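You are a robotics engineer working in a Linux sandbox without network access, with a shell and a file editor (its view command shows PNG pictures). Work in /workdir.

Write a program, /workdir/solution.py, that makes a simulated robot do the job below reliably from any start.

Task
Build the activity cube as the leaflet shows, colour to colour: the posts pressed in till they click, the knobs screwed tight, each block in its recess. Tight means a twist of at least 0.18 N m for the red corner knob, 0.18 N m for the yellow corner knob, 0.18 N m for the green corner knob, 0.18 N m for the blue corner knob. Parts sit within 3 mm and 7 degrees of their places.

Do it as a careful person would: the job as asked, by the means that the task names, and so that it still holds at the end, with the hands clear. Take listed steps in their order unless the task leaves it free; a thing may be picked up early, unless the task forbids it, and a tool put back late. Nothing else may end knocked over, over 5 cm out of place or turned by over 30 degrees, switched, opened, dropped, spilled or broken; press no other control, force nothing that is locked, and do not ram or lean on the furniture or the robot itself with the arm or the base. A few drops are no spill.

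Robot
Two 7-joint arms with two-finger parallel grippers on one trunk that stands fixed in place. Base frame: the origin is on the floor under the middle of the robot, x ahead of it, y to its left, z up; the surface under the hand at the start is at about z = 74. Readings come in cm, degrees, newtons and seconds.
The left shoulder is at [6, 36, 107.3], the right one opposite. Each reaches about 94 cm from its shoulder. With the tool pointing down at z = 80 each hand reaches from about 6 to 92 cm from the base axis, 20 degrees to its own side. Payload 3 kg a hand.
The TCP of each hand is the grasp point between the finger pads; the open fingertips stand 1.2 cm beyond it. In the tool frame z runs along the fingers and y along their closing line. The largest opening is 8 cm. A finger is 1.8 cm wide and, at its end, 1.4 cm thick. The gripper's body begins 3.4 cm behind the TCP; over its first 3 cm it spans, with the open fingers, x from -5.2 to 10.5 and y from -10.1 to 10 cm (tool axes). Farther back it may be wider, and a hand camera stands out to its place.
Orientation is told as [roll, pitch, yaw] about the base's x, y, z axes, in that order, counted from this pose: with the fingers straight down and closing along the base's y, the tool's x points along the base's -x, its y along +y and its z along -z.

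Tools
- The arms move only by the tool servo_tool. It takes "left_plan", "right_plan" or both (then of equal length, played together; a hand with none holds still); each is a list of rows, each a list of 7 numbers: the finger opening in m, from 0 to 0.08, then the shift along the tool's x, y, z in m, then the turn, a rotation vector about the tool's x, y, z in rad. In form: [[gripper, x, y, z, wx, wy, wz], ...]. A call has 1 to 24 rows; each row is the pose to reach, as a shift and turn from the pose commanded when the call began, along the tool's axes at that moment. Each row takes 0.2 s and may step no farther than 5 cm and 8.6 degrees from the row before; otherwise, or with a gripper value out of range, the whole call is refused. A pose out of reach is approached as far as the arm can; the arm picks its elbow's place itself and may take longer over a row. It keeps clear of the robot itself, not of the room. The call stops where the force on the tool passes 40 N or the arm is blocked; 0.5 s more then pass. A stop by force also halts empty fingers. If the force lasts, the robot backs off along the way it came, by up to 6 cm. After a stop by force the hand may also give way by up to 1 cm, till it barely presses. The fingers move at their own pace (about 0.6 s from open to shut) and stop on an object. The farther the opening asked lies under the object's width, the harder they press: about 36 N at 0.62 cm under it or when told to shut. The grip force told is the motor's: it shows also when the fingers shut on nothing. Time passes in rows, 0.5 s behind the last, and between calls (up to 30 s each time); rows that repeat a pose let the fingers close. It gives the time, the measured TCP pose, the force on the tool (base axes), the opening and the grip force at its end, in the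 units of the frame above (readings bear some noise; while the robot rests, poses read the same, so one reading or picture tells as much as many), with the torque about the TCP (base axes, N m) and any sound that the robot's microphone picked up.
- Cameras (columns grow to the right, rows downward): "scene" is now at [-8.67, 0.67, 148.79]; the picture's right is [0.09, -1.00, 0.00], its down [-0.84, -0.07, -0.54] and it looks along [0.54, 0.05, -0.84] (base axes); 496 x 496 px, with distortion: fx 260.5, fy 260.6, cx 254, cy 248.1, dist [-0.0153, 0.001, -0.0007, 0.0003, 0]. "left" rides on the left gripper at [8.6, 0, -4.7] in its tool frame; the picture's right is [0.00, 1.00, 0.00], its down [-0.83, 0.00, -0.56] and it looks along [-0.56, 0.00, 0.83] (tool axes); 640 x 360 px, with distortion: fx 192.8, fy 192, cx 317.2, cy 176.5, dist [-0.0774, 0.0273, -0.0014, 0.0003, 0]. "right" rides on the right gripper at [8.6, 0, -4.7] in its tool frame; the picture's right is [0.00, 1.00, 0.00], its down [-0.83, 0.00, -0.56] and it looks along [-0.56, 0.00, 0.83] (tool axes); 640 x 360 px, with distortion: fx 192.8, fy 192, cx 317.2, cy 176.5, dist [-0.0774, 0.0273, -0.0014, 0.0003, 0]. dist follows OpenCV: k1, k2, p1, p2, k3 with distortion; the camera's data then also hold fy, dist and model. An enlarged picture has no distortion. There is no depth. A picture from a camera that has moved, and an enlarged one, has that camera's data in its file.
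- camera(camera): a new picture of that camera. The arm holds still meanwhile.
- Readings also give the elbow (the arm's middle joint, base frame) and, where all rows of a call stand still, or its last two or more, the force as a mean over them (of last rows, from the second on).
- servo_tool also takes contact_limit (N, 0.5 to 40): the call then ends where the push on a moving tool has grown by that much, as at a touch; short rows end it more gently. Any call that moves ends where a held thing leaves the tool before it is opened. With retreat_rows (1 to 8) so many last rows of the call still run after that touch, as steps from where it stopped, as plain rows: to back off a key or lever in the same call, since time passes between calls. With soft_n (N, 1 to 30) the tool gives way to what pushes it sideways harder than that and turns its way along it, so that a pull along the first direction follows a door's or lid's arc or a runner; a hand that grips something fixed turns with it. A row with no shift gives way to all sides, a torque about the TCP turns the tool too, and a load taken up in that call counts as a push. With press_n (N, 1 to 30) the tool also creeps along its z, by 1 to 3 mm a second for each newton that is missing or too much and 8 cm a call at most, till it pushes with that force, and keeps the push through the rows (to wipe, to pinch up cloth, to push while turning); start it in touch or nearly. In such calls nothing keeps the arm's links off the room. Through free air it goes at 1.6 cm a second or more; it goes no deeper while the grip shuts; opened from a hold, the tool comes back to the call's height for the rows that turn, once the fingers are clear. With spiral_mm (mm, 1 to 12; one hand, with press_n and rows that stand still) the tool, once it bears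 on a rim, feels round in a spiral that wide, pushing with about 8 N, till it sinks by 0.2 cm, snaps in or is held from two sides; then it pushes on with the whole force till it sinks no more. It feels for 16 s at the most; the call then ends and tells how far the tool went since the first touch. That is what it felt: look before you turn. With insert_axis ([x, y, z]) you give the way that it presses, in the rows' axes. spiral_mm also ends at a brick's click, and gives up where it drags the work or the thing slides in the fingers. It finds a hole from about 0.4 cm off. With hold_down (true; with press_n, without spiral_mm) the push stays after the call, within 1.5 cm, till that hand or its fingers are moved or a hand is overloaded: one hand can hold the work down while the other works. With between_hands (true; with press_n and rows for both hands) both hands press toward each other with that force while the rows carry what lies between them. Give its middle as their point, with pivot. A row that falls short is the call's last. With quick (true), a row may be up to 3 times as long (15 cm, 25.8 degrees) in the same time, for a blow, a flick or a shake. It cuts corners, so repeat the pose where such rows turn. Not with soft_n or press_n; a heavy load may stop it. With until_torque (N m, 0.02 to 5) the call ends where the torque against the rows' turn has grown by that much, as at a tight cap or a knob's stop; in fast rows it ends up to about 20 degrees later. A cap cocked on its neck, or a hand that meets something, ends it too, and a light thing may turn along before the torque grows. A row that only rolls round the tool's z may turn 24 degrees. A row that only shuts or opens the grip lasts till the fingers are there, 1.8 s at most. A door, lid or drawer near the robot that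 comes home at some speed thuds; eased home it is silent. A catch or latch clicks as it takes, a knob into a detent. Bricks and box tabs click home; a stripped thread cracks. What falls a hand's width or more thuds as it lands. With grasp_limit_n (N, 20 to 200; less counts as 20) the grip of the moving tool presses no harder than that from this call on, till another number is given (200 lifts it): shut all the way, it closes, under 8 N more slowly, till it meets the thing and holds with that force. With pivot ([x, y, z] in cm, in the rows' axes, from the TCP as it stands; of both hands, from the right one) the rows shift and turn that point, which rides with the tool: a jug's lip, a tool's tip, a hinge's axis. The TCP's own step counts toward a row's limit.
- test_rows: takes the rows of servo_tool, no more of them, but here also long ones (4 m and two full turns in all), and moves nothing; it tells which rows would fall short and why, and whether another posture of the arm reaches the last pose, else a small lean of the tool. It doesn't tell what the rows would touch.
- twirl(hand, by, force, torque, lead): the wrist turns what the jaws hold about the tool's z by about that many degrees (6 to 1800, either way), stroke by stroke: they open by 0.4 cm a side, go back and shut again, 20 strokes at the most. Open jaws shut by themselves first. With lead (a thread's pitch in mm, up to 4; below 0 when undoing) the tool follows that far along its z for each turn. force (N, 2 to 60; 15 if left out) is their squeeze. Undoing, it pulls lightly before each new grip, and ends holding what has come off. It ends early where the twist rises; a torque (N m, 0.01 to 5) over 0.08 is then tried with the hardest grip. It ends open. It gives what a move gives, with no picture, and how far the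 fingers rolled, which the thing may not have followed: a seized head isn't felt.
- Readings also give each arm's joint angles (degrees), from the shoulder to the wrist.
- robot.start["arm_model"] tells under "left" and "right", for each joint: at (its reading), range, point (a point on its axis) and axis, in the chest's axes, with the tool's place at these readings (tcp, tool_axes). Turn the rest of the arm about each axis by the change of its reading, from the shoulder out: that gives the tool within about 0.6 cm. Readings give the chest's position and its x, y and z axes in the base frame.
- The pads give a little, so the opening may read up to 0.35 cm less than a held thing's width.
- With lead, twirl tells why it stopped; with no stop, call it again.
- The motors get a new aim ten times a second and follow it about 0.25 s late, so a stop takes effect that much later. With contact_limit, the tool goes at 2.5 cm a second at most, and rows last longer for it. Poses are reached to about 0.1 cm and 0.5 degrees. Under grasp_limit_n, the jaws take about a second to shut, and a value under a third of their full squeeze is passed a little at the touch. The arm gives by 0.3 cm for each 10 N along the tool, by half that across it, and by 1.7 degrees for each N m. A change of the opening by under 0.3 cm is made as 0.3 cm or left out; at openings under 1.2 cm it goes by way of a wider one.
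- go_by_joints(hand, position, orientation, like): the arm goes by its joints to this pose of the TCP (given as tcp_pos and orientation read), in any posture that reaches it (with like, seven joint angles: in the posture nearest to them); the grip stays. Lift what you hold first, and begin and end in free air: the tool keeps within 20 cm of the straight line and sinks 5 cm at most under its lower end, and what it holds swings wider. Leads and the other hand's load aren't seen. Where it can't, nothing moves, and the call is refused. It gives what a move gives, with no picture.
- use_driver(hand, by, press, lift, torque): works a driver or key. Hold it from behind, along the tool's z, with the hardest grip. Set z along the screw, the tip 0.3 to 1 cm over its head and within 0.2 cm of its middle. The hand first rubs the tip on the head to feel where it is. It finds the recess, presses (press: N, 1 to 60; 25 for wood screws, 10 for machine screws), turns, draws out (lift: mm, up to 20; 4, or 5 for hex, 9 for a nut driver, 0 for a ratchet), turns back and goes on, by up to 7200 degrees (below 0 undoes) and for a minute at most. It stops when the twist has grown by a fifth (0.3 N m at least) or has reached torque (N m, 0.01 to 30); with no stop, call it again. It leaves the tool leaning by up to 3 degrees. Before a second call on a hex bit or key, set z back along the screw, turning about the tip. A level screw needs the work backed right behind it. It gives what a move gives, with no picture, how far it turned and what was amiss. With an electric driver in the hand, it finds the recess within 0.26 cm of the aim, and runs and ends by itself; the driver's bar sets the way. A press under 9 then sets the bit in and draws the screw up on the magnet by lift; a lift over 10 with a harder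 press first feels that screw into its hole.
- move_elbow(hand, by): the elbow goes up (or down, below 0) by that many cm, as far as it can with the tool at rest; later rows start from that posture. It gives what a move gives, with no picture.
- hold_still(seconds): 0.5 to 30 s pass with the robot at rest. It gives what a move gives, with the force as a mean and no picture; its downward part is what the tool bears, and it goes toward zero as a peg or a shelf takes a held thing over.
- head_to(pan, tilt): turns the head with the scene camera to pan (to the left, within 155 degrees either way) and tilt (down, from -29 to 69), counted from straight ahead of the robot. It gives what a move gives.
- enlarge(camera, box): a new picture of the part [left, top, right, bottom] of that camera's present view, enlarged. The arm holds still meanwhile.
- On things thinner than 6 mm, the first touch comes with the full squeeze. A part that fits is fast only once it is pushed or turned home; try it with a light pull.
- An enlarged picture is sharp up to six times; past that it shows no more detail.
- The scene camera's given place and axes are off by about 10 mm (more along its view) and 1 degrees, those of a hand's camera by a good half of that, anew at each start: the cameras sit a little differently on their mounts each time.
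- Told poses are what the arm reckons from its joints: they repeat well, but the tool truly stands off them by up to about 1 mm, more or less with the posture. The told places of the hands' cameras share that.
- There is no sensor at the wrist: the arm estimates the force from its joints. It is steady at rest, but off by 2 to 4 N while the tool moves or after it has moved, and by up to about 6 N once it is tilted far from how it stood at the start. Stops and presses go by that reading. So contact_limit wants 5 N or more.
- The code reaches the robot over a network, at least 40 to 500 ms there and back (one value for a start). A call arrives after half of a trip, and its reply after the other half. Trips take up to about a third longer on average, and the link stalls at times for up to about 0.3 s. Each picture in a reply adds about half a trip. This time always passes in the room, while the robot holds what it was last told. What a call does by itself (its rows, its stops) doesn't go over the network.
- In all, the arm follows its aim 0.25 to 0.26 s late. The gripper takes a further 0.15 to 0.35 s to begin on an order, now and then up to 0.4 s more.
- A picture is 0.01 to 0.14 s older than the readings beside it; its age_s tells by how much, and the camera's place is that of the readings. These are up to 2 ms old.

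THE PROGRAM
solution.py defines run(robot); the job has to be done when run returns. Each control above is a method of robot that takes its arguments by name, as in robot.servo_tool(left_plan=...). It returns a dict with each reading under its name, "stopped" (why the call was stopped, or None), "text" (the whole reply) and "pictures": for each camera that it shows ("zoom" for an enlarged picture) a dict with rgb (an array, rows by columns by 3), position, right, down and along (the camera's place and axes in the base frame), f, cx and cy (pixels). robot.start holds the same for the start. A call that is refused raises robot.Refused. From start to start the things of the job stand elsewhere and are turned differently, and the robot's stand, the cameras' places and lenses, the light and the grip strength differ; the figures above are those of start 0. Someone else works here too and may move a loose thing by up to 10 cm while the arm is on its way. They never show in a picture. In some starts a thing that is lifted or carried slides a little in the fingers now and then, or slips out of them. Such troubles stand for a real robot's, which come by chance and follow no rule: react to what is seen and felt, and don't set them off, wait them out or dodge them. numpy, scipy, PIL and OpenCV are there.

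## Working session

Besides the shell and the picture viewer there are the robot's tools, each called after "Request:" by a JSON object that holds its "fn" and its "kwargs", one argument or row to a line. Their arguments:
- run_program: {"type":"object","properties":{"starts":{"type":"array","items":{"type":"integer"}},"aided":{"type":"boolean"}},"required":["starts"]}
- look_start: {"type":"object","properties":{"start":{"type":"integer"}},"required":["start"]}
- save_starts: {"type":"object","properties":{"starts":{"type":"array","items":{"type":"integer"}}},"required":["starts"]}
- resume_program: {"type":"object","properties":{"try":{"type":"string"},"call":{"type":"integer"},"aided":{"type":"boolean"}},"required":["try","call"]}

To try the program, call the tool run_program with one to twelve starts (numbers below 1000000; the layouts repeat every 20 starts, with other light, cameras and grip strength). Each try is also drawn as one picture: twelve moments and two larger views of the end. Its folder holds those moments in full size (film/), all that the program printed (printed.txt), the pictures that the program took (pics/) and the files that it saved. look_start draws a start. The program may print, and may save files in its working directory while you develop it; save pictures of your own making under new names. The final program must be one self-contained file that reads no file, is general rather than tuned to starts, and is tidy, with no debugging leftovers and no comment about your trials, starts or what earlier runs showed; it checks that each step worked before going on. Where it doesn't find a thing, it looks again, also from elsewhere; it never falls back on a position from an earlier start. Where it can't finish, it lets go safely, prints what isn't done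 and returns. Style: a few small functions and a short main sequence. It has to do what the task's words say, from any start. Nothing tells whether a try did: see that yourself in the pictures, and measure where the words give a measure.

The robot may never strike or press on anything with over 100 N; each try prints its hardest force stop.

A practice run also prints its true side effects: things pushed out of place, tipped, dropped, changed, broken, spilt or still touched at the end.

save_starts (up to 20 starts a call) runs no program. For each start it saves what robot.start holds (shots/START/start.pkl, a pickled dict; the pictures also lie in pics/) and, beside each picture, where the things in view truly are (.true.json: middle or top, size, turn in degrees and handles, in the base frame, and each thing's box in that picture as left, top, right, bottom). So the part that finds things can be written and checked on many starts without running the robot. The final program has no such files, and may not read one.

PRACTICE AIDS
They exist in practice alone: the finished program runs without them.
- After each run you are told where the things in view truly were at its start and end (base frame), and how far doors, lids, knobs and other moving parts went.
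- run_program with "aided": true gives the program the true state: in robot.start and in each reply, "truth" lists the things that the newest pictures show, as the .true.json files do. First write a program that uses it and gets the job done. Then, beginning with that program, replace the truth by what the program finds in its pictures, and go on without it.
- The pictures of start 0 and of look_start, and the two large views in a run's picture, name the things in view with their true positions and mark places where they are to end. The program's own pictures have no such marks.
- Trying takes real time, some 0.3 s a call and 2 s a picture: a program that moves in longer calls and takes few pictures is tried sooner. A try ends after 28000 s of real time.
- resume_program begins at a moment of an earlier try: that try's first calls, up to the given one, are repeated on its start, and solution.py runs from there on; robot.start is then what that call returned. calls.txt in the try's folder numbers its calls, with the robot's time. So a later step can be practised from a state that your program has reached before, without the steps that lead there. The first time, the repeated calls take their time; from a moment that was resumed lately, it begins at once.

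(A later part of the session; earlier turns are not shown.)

```bash
cd /workdir && ls && wc -l cube.py && cat solution.py
```

```text
__pycache__
arm.py
cal1.py
cal2.py
cube.py
dbg.py
dev.py
drop.py
drop2.py
drop3.py
exp.py
faults.py
hem.py
lg.sh
lg2.sh
lg3.sh
lib0.py
meas.py
mont.py
my
pics
rec.py
runs
shots
show.py
solution.py
start0
t1.py
t2.py
vis.py
1352 cube.py
import sys; sys.path.insert(0,'/workdir')
from hem import run
```

```bash
cd /workdir && sed -n 1,460p cube.py
```

```text
"""Builds the activity cube: posts, panels, lid, knobs and blocks, in the leaflet's order.

Every part is a few coloured convex bodies. It is found roughly by the head camera, then exactly by laying its
outline on the pictures of the hand that takes it. Lengths are in cm, angles in degrees, poses are 4 x 4.
"""
from contextlib import suppress
from itertools import product

import cv2
import numpy as np
from numpy.linalg import inv, norm
from scipy.ndimage import gaussian_filter1d
from scipy.optimize import least_squares
from scipy.spatial import ConvexHull
from scipy.spatial.transform import Rotation


class Setback(Exception):
    """A step did not work; it may be tried again."""


class Slip(Setback):
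    """The held part has left the fingers."""


def require(condition, trouble):
    if not condition:
        raise Setback(trouble)


# ---------------------------------------------------------------- poses

def frame(x=0.0, y=0.0, z=0.0, yaw=0.0, pitch=0.0, roll=0.0):
    pose = np.eye(4)
    pose[:3, :3] = Rotation.from_euler("xyz", [roll, pitch, yaw], degrees=True).as_matrix()
    pose[:3, 3] = x, y, z
    return pose


def tool(*place, **named):
    """A tool pose; without turns the fingers point down and close along y."""
    return frame(*place, **named) @ np.diag([-1.0, 1.0, -1.0, 1.0])


def nudge(step):
    """The pose of a shift and a rotation vector."""
    pose = frame(*step[:3])
    pose[:3, :3] = Rotation.from_rotvec(step[3:6], degrees=True).as_matrix()
    return pose


def step_of(pose):
    return np.r_[pose[:3, 3], Rotation.from_matrix(pose[:3, :3]).as_rotvec(degrees=True)]


def carry(pose, points):
    return np.asarray(points, float) @ pose[:3, :3].T + pose[:3, 3]


def yaw_of(pose):
    return np.degrees(np.arctan2(-pose[0, 1], pose[1, 1]))


def wrap(angle, period=360.0):
    return (angle + period / 2) % period - period / 2


# ---------------------------------------------------------------- shapes: lists of (colour, convex body)

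TABLE, TRAY, RIM = 74.0, 74.4, 75.2
CORNERS = {"blue": (1, 1), "green": (1, -1), "yellow": (-1, -1), "red": (-1, 1)}
WOOD = np.array([1.165, 1, 0.815])      # its red, green and blue in a light in which the trays are grey
# For each colour: its hue, how far the hue may stray, and the saturations at which it begins and is full.
COLOURS = {"red": (0, 15, .1, 1), "orange": (25, 11, .35, .9), "wood": (31, 12, 0, .75), "yellow": (47, 10, .15, 1),
           "green": (122, 24, 0, .9), "teal": (186, 17, .1, 1), "blue": (222, 15, .15, 1), "purple": (261, 18, .1, .9),
           "pink": (328, 22, 0, .8)}


def ring(sides, radius, z, turn=0.0, at=(0.0, 0.0)):
    angle = np.radians(turn + np.arange(sides) * 360 / sides)
    return np.c_[at[0] + radius * np.cos(angle), at[1] + radius * np.sin(angle), np.full(sides, z)]


def prism(sides, levels, turn=0.0):
    return np.vstack([ring(sides, radius, z, turn) for z, radius in levels])


def box(xs, ys, zs):
    return np.array([[x, y, z] for x in xs for y in ys for z in zs], float)


def plate(height, spacing, radius):
    """The base or the lid: a wooden slab with a coloured disc near each corner."""
    slab = np.vstack([ring(16, 1.2, z, at=7.6 * np.array(s)) for s in CORNERS.values() for z in (0, height)])
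    return [(c, ring(32, radius, height, at=spacing * np.array(s))) for c, s in CORNERS.items()] + [("wood", slab)]


def moved(shape, pose):
    return [(colour, carry(pose, body)) for colour, body in shape]


def bodies(shape, pose):
    return [carry(pose, body) for _, body in shape]


def flat(body):
    return np.linalg.matrix_rank(body - body[0], 1e-6) < 3


def blocked(eye, points, body):
    """Which points lie in or behind the convex body, seen from the eye."""
    if flat(body):
        return np.zeros(len(points), bool)
    planes = ConvexHull(body).equations
    start = planes[:, :3] @ eye + planes[:, 3] + 0.03
    rate = (points - eye) @ planes[:, :3].T
    cut = -start / np.where(np.abs(rate) < 1e-9, 1e-9, rate)
    return np.where(rate < 0, cut, 0).max(1) < np.where(rate >= 0, cut, 1).min(1).clip(None, 1)


# ---------------------------------------------------------------- seeing

def camera_pose(picture):
    pose = frame(*picture["position"])
    axes = np.array([picture["right"], picture["down"], picture["along"]]).T
    pose[:3, :3] = Rotation.from_matrix(axes).as_matrix()
    return pose


class View:
    """An enlarged picture, with its camera's pose corrected by `fix` and its colours by `gain`."""

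    def __init__(self, picture, fix, gain=1):
        self.rgb = np.float32(picture["rgb"] * gain)
        self.glare = np.clip((np.float32(picture["rgb"].max(2)) - 235) / 20, 0, 1)
        self.told = camera_pose(picture)
        self.pose = self.told @ fix
        self.f, self.centre = picture["f"], np.array([picture["cx"], picture["cy"]]) - 0.5
        self.hsv = cv2.cvtColor(cv2.GaussianBlur(self.rgb, (0, 0), 0.8) / 255, cv2.COLOR_RGB2HSV)
        self.tints = {}

    def project(self, points, pose=None):
        local = carry(inv(self.pose if pose is None else pose), points)
        depth = np.maximum(local[..., 2], 0.5)
        return self.centre + self.f * local[..., :2] / depth[..., None], depth

    def ground(self, pixels, z):
        rays = np.c_[(pixels - self.centre) / self.f, np.ones(len(pixels))] @ self.pose[:3, :3].T
        return self.pose[:3, 3] + rays * ((z - self.pose[2, 3]) / np.minimum(rays[:, 2:], -1e-3))

    def tint(self, colour):
        """How much each pixel is of this colour, 0 to 1."""
        if colour not in self.tints:
            (hue, saturation, value), (middle, spread, pale, full) = self.hsv.transpose(2, 0, 1), COLOURS[colour]
            if colour == "wood":
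                saturation = np.minimum(saturation, 2.1 - 3 * saturation)
            near = np.exp(-0.5 * (wrap(hue - middle) / (spread + 8 * self.glare)) ** 4)
            strong = ((saturation - pale) / (full - pale)).clip(0)
            self.tints[colour] = np.float32(near * strong * (8 * value).clip(0, 1))
        return self.tints[colour]

    def shows(self, pixels, margin=2):
        return np.all((pixels > margin) & (pixels < np.array(self.rgb.shape[1::-1]) - 1 - margin), axis=-1)


def sample(image, pixels):
    pixels = pixels.astype(np.float32)
    return cv2.remap(image, pixels[..., 0], pixels[..., 1], cv2.INTER_LINEAR, borderMode=cv2.BORDER_REPLICATE)


def hull_of(view, points):
    pixels = view.project(points)[0]
    return pixels, cv2.convexHull(pixels.astype(np.float32), returnPoints=False)[:, 0]


def covered(polygon, pixels):
    edges = np.roll(polygon, -1, 0) - polygon
    to = pixels[:, None] - polygon
    return np.all(edges[:, 0] * to[..., 1] - edges[:, 1] * to[..., 0] > 0, axis=1)


def facing(view, shape, pose):
    """The shape without the flat faces that are seen edge-on or hidden by its own colourless bodies."""
    eye = carry(inv(pose), view.pose[:3, 3])

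    def shown(face):
        middle = face.mean(0)
        steep = abs(np.linalg.svd(face - middle)[2][2] @ (eye - middle)) > 0.12 * norm(eye - middle)
        return steep and not any(blocked(eye, middle[None], body)[0] for colour, body in shape if colour is None)

    return [(colour, body) for colour, body in shape if not flat(body) or shown(body)]


def outline(view, shape, pose, hidden):
    """For each body: its colour, points on its visible outline, their outward directions, pixels and weights."""
    shape = facing(view, shape, pose)
    placed = bodies(shape, pose)
    hulls = [hull_of(view, body) for body in placed]
    for k, (colour, body) in enumerate(shape):
        if colour is None:
            continue
        pixels, order = hulls[k]
        points, normals, weights = [], [], []
        for a, b in zip(order, np.roll(order, -1)):
            edge = pixels[b] - pixels[a]
            length = norm(edge) + 1e-9
            count = int(np.clip(length / 4, 1, 60))
            points.append(body[a] + (np.arange(count)[:, None] + 0.5) / count * (body[b] - body[a]))
            normals.append(np.tile([edge[1] / length, -edge[0] / length], (count, 1)))
            weights += [min(1, 4 / count)] * count
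        points, normals, weights = np.vstack(points), np.vstack(normals), np.array(weights)
        at, depth = view.project(carry(pose, points))
        keep = view.shows(at, 5) & (depth > 2)
        for other, (corners, around) in enumerate(hulls):
            if other != k and shape[other][0] == colour:
                keep &= ~covered(corners[around], at + 3 * normals) & ~covered(corners[around], at + 0.4 * normals)
        for other in [b for b, (tone, _) in zip(placed, shape) if tone != colour] + list(hidden):
            if keep.any():
                keep[keep] = ~blocked(view.pose[:3, 3], carry(pose, points[keep]), other)
        if keep.any():
            yield colour, points[keep], normals[keep], at[keep], weights[keep]


def trace(view, shape, pose, reach, hidden=()):
    """Where the picture shows the outline, within `reach` cm: rows of model point, normal, pixel, found, weight."""
    marks = [np.zeros((0, 9))]
    for colour, points, normals, at, weights in outline(view, shape, pose, hidden):
        span = int(np.clip(reach * view.f / view.project(carry(pose, points))[1].mean(), 3, 80))
        steps = np.arange(-span - 4, span + 5)
        tint = sample(view.tint(colour), at[:, None] + steps[:, None] * normals[:, None])
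        drop = -gaussian_filter1d(tint, 1.0, axis=1, order=1)[:, 4:-4]
        best = (drop * np.exp(-0.5 * (steps[4:-4] / span) ** 2)).argmax(1)
        rows = np.arange(len(best))
        inner, outer = tint[rows, best + 1], tint[rows, best + 7]
        found = (inner - outer > 0.12) & (outer < 0.65 * inner)
        at = at + (best - span)[:, None] * normals
        for _ in range(3):
            strip = sample(view.rgb, at[:, None] + np.arange(-3, 4.1, 0.5)[:, None] * normals[:, None])
            inside, outside = strip[:, :2].mean(1), strip[:, -3:].mean(1) + 1
            own = inside - outside * ((inside * outside).sum(1) / (outside ** 2).sum(1))[:, None]
            share = np.einsum("nkc,nc->nk", strip[:, 1:12], own) / ((own ** 2).sum(1)[:, None] + 1)
            at = at + (0.5 * np.clip(share, 0, 1).sum(1) - 2.75)[:, None] * normals
        marks.append(np.c_[points, normals, at, found, weights])
    return np.vstack(marks)


def misfit(view, marks, pose, camera=None):
    """How far each mark lies off the model's outline, in cm."""
    pixels, depth = view.project(carry(pose, marks[:, :3]), camera)
    return ((pixels - marks[:, 5:7]) * marks[:, 3:5]).sum(1) * depth / view.f


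def adjust(errors, weights, slack, scale):
    """Robust least squares; `slack` is how far each unknown may be expected to go, 0 for not at all."""
    slack = np.asarray(slack, float)
    free = slack > 0

    def spread(x):
        full = np.zeros(len(slack))
        full[free] = x * slack[free]
        return full

    def cost(x):
        e = errors(spread(x)) / scale
        return np.r_[np.sign(e) * np.sqrt(np.log1p(e * e) * weights * min(1, 60 / weights.sum())), x]

    return spread(least_squares(cost, np.zeros(free.sum()), max_nfev=30).x)


STANDING, LEANING, TOPPLED = (1, 1, 0, 0, 0, 20), (1, 1, 0, 0, 3, 20), (1, 1, 1, 10, 10, 10)


def fit(view, shape, guess, slack=STANDING, hidden=(), reach=0.6):
    """The pose that lays the shape's outline on the view, or on a list of them, and the share of it that agrees."""
    pose, views = guess, view if isinstance(view, list) else [view]

    def errors(step):
        return np.concatenate([misfit(v, marks, guess @ nudge(step)) for v, marks in zip(views, good)]) + step[6]

    for span in (reach, reach / 2, 0.15, 0.1):
        traced = [trace(v, shape, pose, span, hidden) for v in views]
        good = [marks[marks[:, 7] > 0] for marks in traced]
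        weights = np.vstack(good)[:, 8]
        if len(weights) < 12:
            return guess, 0.0
        step = adjust(errors, weights, (*slack, 0.02), span / 4)
        pose = guess @ nudge(step)
    close = 0.03 + views[0].project(pose[:3, 3])[1] / views[0].f
    return pose, float(weights[np.abs(errors(step)) < close].sum() / np.vstack(traced)[:, 8].sum())


def search(view, shape, guess, radius, turn):
    """Rough poses within `radius` and `turn` of the guess, with their scores, by correlation in a top view."""
    points = np.vstack(bodies([b for b in shape if b[0]], guess))
    colours = {colour for colour, _ in shape} - {None, "wood"}
    extent = norm(points[:, :2] - guess[:2, 3], axis=1).max()
    cell, z = (0.2 if extent * radius < 50 else 0.4), points[:, 2].mean()
    count = int(turn / min(15, 50 / extent))
    poses = [frame(*guess[:3, 3], yaw) @ frame(*-guess[:3, 3]) @ guess
             for yaw in np.linspace(-turn, turn, 2 * count + 1)]
    shadows = [[(colour, view.ground(view.project(carry(pose, body))[0], z)[:, :2] - guess[:2, 3])
                for colour, body in facing(view, shape, pose) if colour in colours] for pose in poses]
    half = int(min(25, max([1] + [np.abs(corners).max() for shadow in shadows for _, corners in shadow])) / cell) + 6
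    span = int(radius / cell)
    line = np.arange(-half - span, half + span + 1) * cell
    grid = np.stack([*np.meshgrid(line + guess[0, 3], line + guess[1, 3]), np.full((len(line),) * 2, z)], -1)
    pixels = view.project(grid)[0]
    tops = {c: np.float32(np.minimum(sample(view.tint(c), pixels), 0.6) * view.shows(pixels)) for c in colours}
    scores, areas = np.zeros((len(poses), 2 * span + 1, 2 * span + 1), np.float32), np.ones(len(poses))
    for k, shadow in enumerate(shadows):
        for colour in dict(shadow):
            mask = np.zeros((2 * half + 1,) * 2, np.uint8)
            for tone, corners in shadow:
                if tone == colour:
                    cv2.fillConvexPoly(mask, cv2.convexHull(np.int32((corners / cell + half) * 8)), 1, shift=3)
            rim = cv2.dilate(mask, np.ones((3, 3)), iterations=round(0.8 / cell)) - mask
            template = np.float32(mask / max(1, mask.sum()) - rim / max(1, rim.sum()))
            scores[k] += cv2.matchTemplate(tops[colour], template, cv2.TM_CCORR) / len(tops)
            areas[k] += mask.sum()
    scores *= (areas / areas.max())[:, None, None] ** 0.75
    best = scores.max(0)
    for _ in range(3):
        row, column = np.unravel_index(best.argmax(), best.shape)
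        shift = frame((column - span) * cell, (row - span) * cell)
        yield shift @ poses[scores[:, row, column].argmax()], best[row, column]
        cv2.circle(best, (int(column), int(row)), int(2 / cell), -1.0, -1)


def seek(view, shape, guess, radius, turn, slack=STANDING, hidden=()):
    """Search, then fit: the pose and the share of its outline that agrees."""
    best = guess, 0.0
    for rough, _ in search(view, shape, guess, radius, turn):
        for yaw, reach in ((0, 0.6), (0, 1.4), (-0.6 * turn, 0.6), (0.6 * turn, 0.6)):
            if best[1] < 0.8:
                best = max(best, fit(view, shape, rough @ frame(yaw=yaw), slack, hidden, reach), key=lambda f: f[1])
    return best


def likeliest(cameras, shape, period, z, possible):
    """The best pose of the shape anywhere on the table, from one camera for each half of it; or None."""
    found = []
    for camera, side in zip(cameras, (1, -1)):
        view = camera.look([(None, box((26, 84), (0, 52 * side), (TABLE, TABLE + 10)))], frame(), 4)
        for x, y, _ in box((41, 69), (13 * side, 39 * side), (0,)):
            found += [(score, pose, camera) for pose, score in search(view, shape, frame(x, y, z), 15, period / 2)
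                      if score > 0.04 and possible(view, pose)]
    best = 0.0, None
    for score, rough, camera in sorted(found, key=lambda f: -f[0])[:6]:
        if score > best[0]:
            view = camera.look(shape, rough, 4)
            rough, score = next(search(view, shape, rough, 2, min(15, period / 2)))
            pose, share = fit(view, shape, rough)
            if score > 0.06 and possible(view, pose) and score * share > best[0]:
                best = score * share, pose
    return best[1]


def patches(view, colour, known):
    """The outlines of the patches of this colour that are no body of the known shape."""
    mask = np.uint8(view.tint(colour) > 0.22)
    for tone, body in known:
        if tone == colour:
            pixels, order = hull_of(view, (body[:, None] + box(*[(-0.3, 0.3)] * 3)).reshape(-1, 3))
            cv2.fillConvexPoly(mask, np.int32(pixels[order]), 0)
    mask = cv2.morphologyEx(mask, cv2.MORPH_OPEN, np.ones((5, 5)))
    return [points[:, 0] for points in cv2.findContours(mask, cv2.RETR_EXTERNAL, cv2.CHAIN_APPROX_NONE)[0]]


def tumbled(sightings, points, spot):
    """Rough poses, turned any way, in which these points cover the patch of each view; the best first."""
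    around, middle = ring(16, 1, 0)[:, :2].T, frame(*points.mean(0))
    extents = [(view, (patch @ around).max(0)) for view, patch in sightings]
    points = carry(inv(middle), points)

    def errors(step):
        placed = carry(nudge(step), points)
        over = np.concatenate([((v.project(placed)[0] @ around).max(0) - seen) * 20 / v.f for v, seen in extents])
        return np.r_[np.where(over > 0, 0.3 * np.tanh(over), over), min(0, placed[:, 2].min() - TABLE)]

    tries = [least_squares(errors, [*spot, *turn], x_scale=[1] * 3 + [20] * 3, loss="soft_l1", f_scale=0.2, max_nfev=30)
             for turn in Rotation.random(32, 0).as_rotvec(degrees=True)]
    distinct = {round(found.cost, 2): found.x for found in tries}
    return [nudge(distinct[cost]) @ inv(middle) for cost in sorted(distinct)]


def bare_spot(view, near):
    """The place close to this one where the view shows the most plain table all round."""
    line = np.arange(-18, 18.1, 0.25)
    grid = np.stack([*np.meshgrid(line + near[0], line + near[1]), np.full((len(line),) * 2, TABLE)], -1)
    pixels, away = view.project(grid)[0], norm(grid[..., :2] - near[:2], axis=2)
    top = np.log(cv2.GaussianBlur(sample(view.rgb, pixels), (0, 0), 1.5) + 10)
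    top -= 0.8 * top.mean(2, keepdims=True)
    plain = view.shows(pixels) & (norm(top - np.median(top[away < 7], axis=0), axis=2) < 0.1)
    room = cv2.distanceTransform(np.pad(np.uint8(plain), 1), cv2.DIST_L2, 5)[1:-1, 1:-1] / 4
    return grid.reshape(-1, 3)[(np.minimum(room, 9) - 0.2 * away).argmax()]


def lift_between(sightings):
    """How much higher than assumed a thing stands, from its poses in two views."""
    (first, one), (second, other) = [(pose[:3, 3], pose[:3, 3] + (0, 0, 1.2) - view.pose[:3, 3])
                                     for view, pose in sightings]
    parallax = one[:2] / one[2] - other[:2] / other[2]
    return parallax @ (second - first)[:2] / (parallax @ parallax)


# ---------------------------------------------------------------- the robot

SHOULDER = np.array([6, 36, 107.3])     # the left one
WRIST_BACK, WRIST_IN = 20.7, 8.8        # from the TCP to the wrist joint: along the fingers, and toward the shoulder
WRIST_FREE = -130, 40                   # angles of the last joint that leave it room both ways
FOLDED = 21.9                           # the wrist comes no nearer to the shoulder
REACH = 77.5                            # from a shoulder, with the fingers down and some room to spare
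CLEAR = 90.0                            # over the top of everything but the leaflet
HIGH = 103.0                            # where the hand may turn any way with a part in it
HAND = np.vstack([box((-3.2, 3.2), np.linspace(-10, 10, 5), (-3.4,)), box((-5.2, 7, 10.5), (-4, 4), (-3.4,))])
JAWS = box((-.9, 0, .9), np.linspace(-1, 1, 15), (1.2, 0, -1.2, -2.4))     # y: in halves of their outer width
WRIST = np.vstack([box(np.linspace(-3.2, 3.2, 5), np.linspace(-10.1, 10.1, 15), (-3.4, -6.5, -9.5)),
                   box(np.linspace(-5.2, 10.5, 11), range(-4, 5, 2), (-3.4, -6.5, -9.5)),
                   prism(16, [(-z, 5.5) for z in range(12, 28, 2)])])


class Eye:
    """What carries a camera. `told` is where the robot says that the camera is."""

    def __init__(self, robot, camera, lens):
        self.robot, self.camera, self.lens = robot, camera, lens
        self.fix, self.gain = np.eye(4), np.array([1, 1, 1.12])

    def look(self, shape, pose, margin=1.0):
        """An enlarged picture of the shape, with a margin round it."""
        local, lens = carry(inv(self.told @ self.fix), np.vstack(bodies(shape, pose))), self.lens
        rays = np.vstack([(local[:, :2] + d) / np.maximum(local[:, 2:], 2) for d in (-margin, margin)]).clip(-1.8, 1.8)
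        square = (rays ** 2).sum(1, keepdims=True).clip(0, 2)
        bent = rays * (1 + lens["dist"][0] * square + lens["dist"][1] * square ** 2)
        size = np.array(lens["rgb"].shape[1::-1])
        pixels = (bent * lens["f"] + [lens["cx"], lens["cy"]]).clip(0, size)
        half = size * np.clip((np.ptp(pixels, axis=0) / size).max(), 1 / 6, 0.9) / 2
        middle = np.clip((pixels.min(0) + pixels.max(0)) / 2, half, size - half)
        window = np.r_[middle - half, middle + half].round().astype(int).tolist()
        return View(self.robot.enlarge(camera=self.camera, box=window)["pictures"]["zoom"], self.fix, self.gain)

    def balance(self, view, base):
        """Sets the colours right by the bare wood of the base."""
        spots = view.project(carry(base, box(range(-2, 3), (-6, -2, 0, 2, 6), (2,))))[0]
        wood = np.median(sample(view.rgb, spots[None])[0], axis=0) / self.gain + 1
        self.gain = np.clip(WOOD * wood[1] / wood, (0.88, 1, 1.03), (1.07, 1, 1.25))


class Head(Eye):
    """The scene camera, which overlooks the table."""

    def __init__(self, robot):
        robot.head_to(pan=0, tilt=50)
        super().__init__(robot, "scene", robot.camera(camera="scene")["pictures"]["scene"])
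        self.told = camera_pose(self.lens)

    def agree(self, seen, true):
        """Corrects the camera's pose by one thing whose pose is known better."""
        self.fix = inv(self.told) @ true @ inv(seen) @ self.told @ self.fix
```

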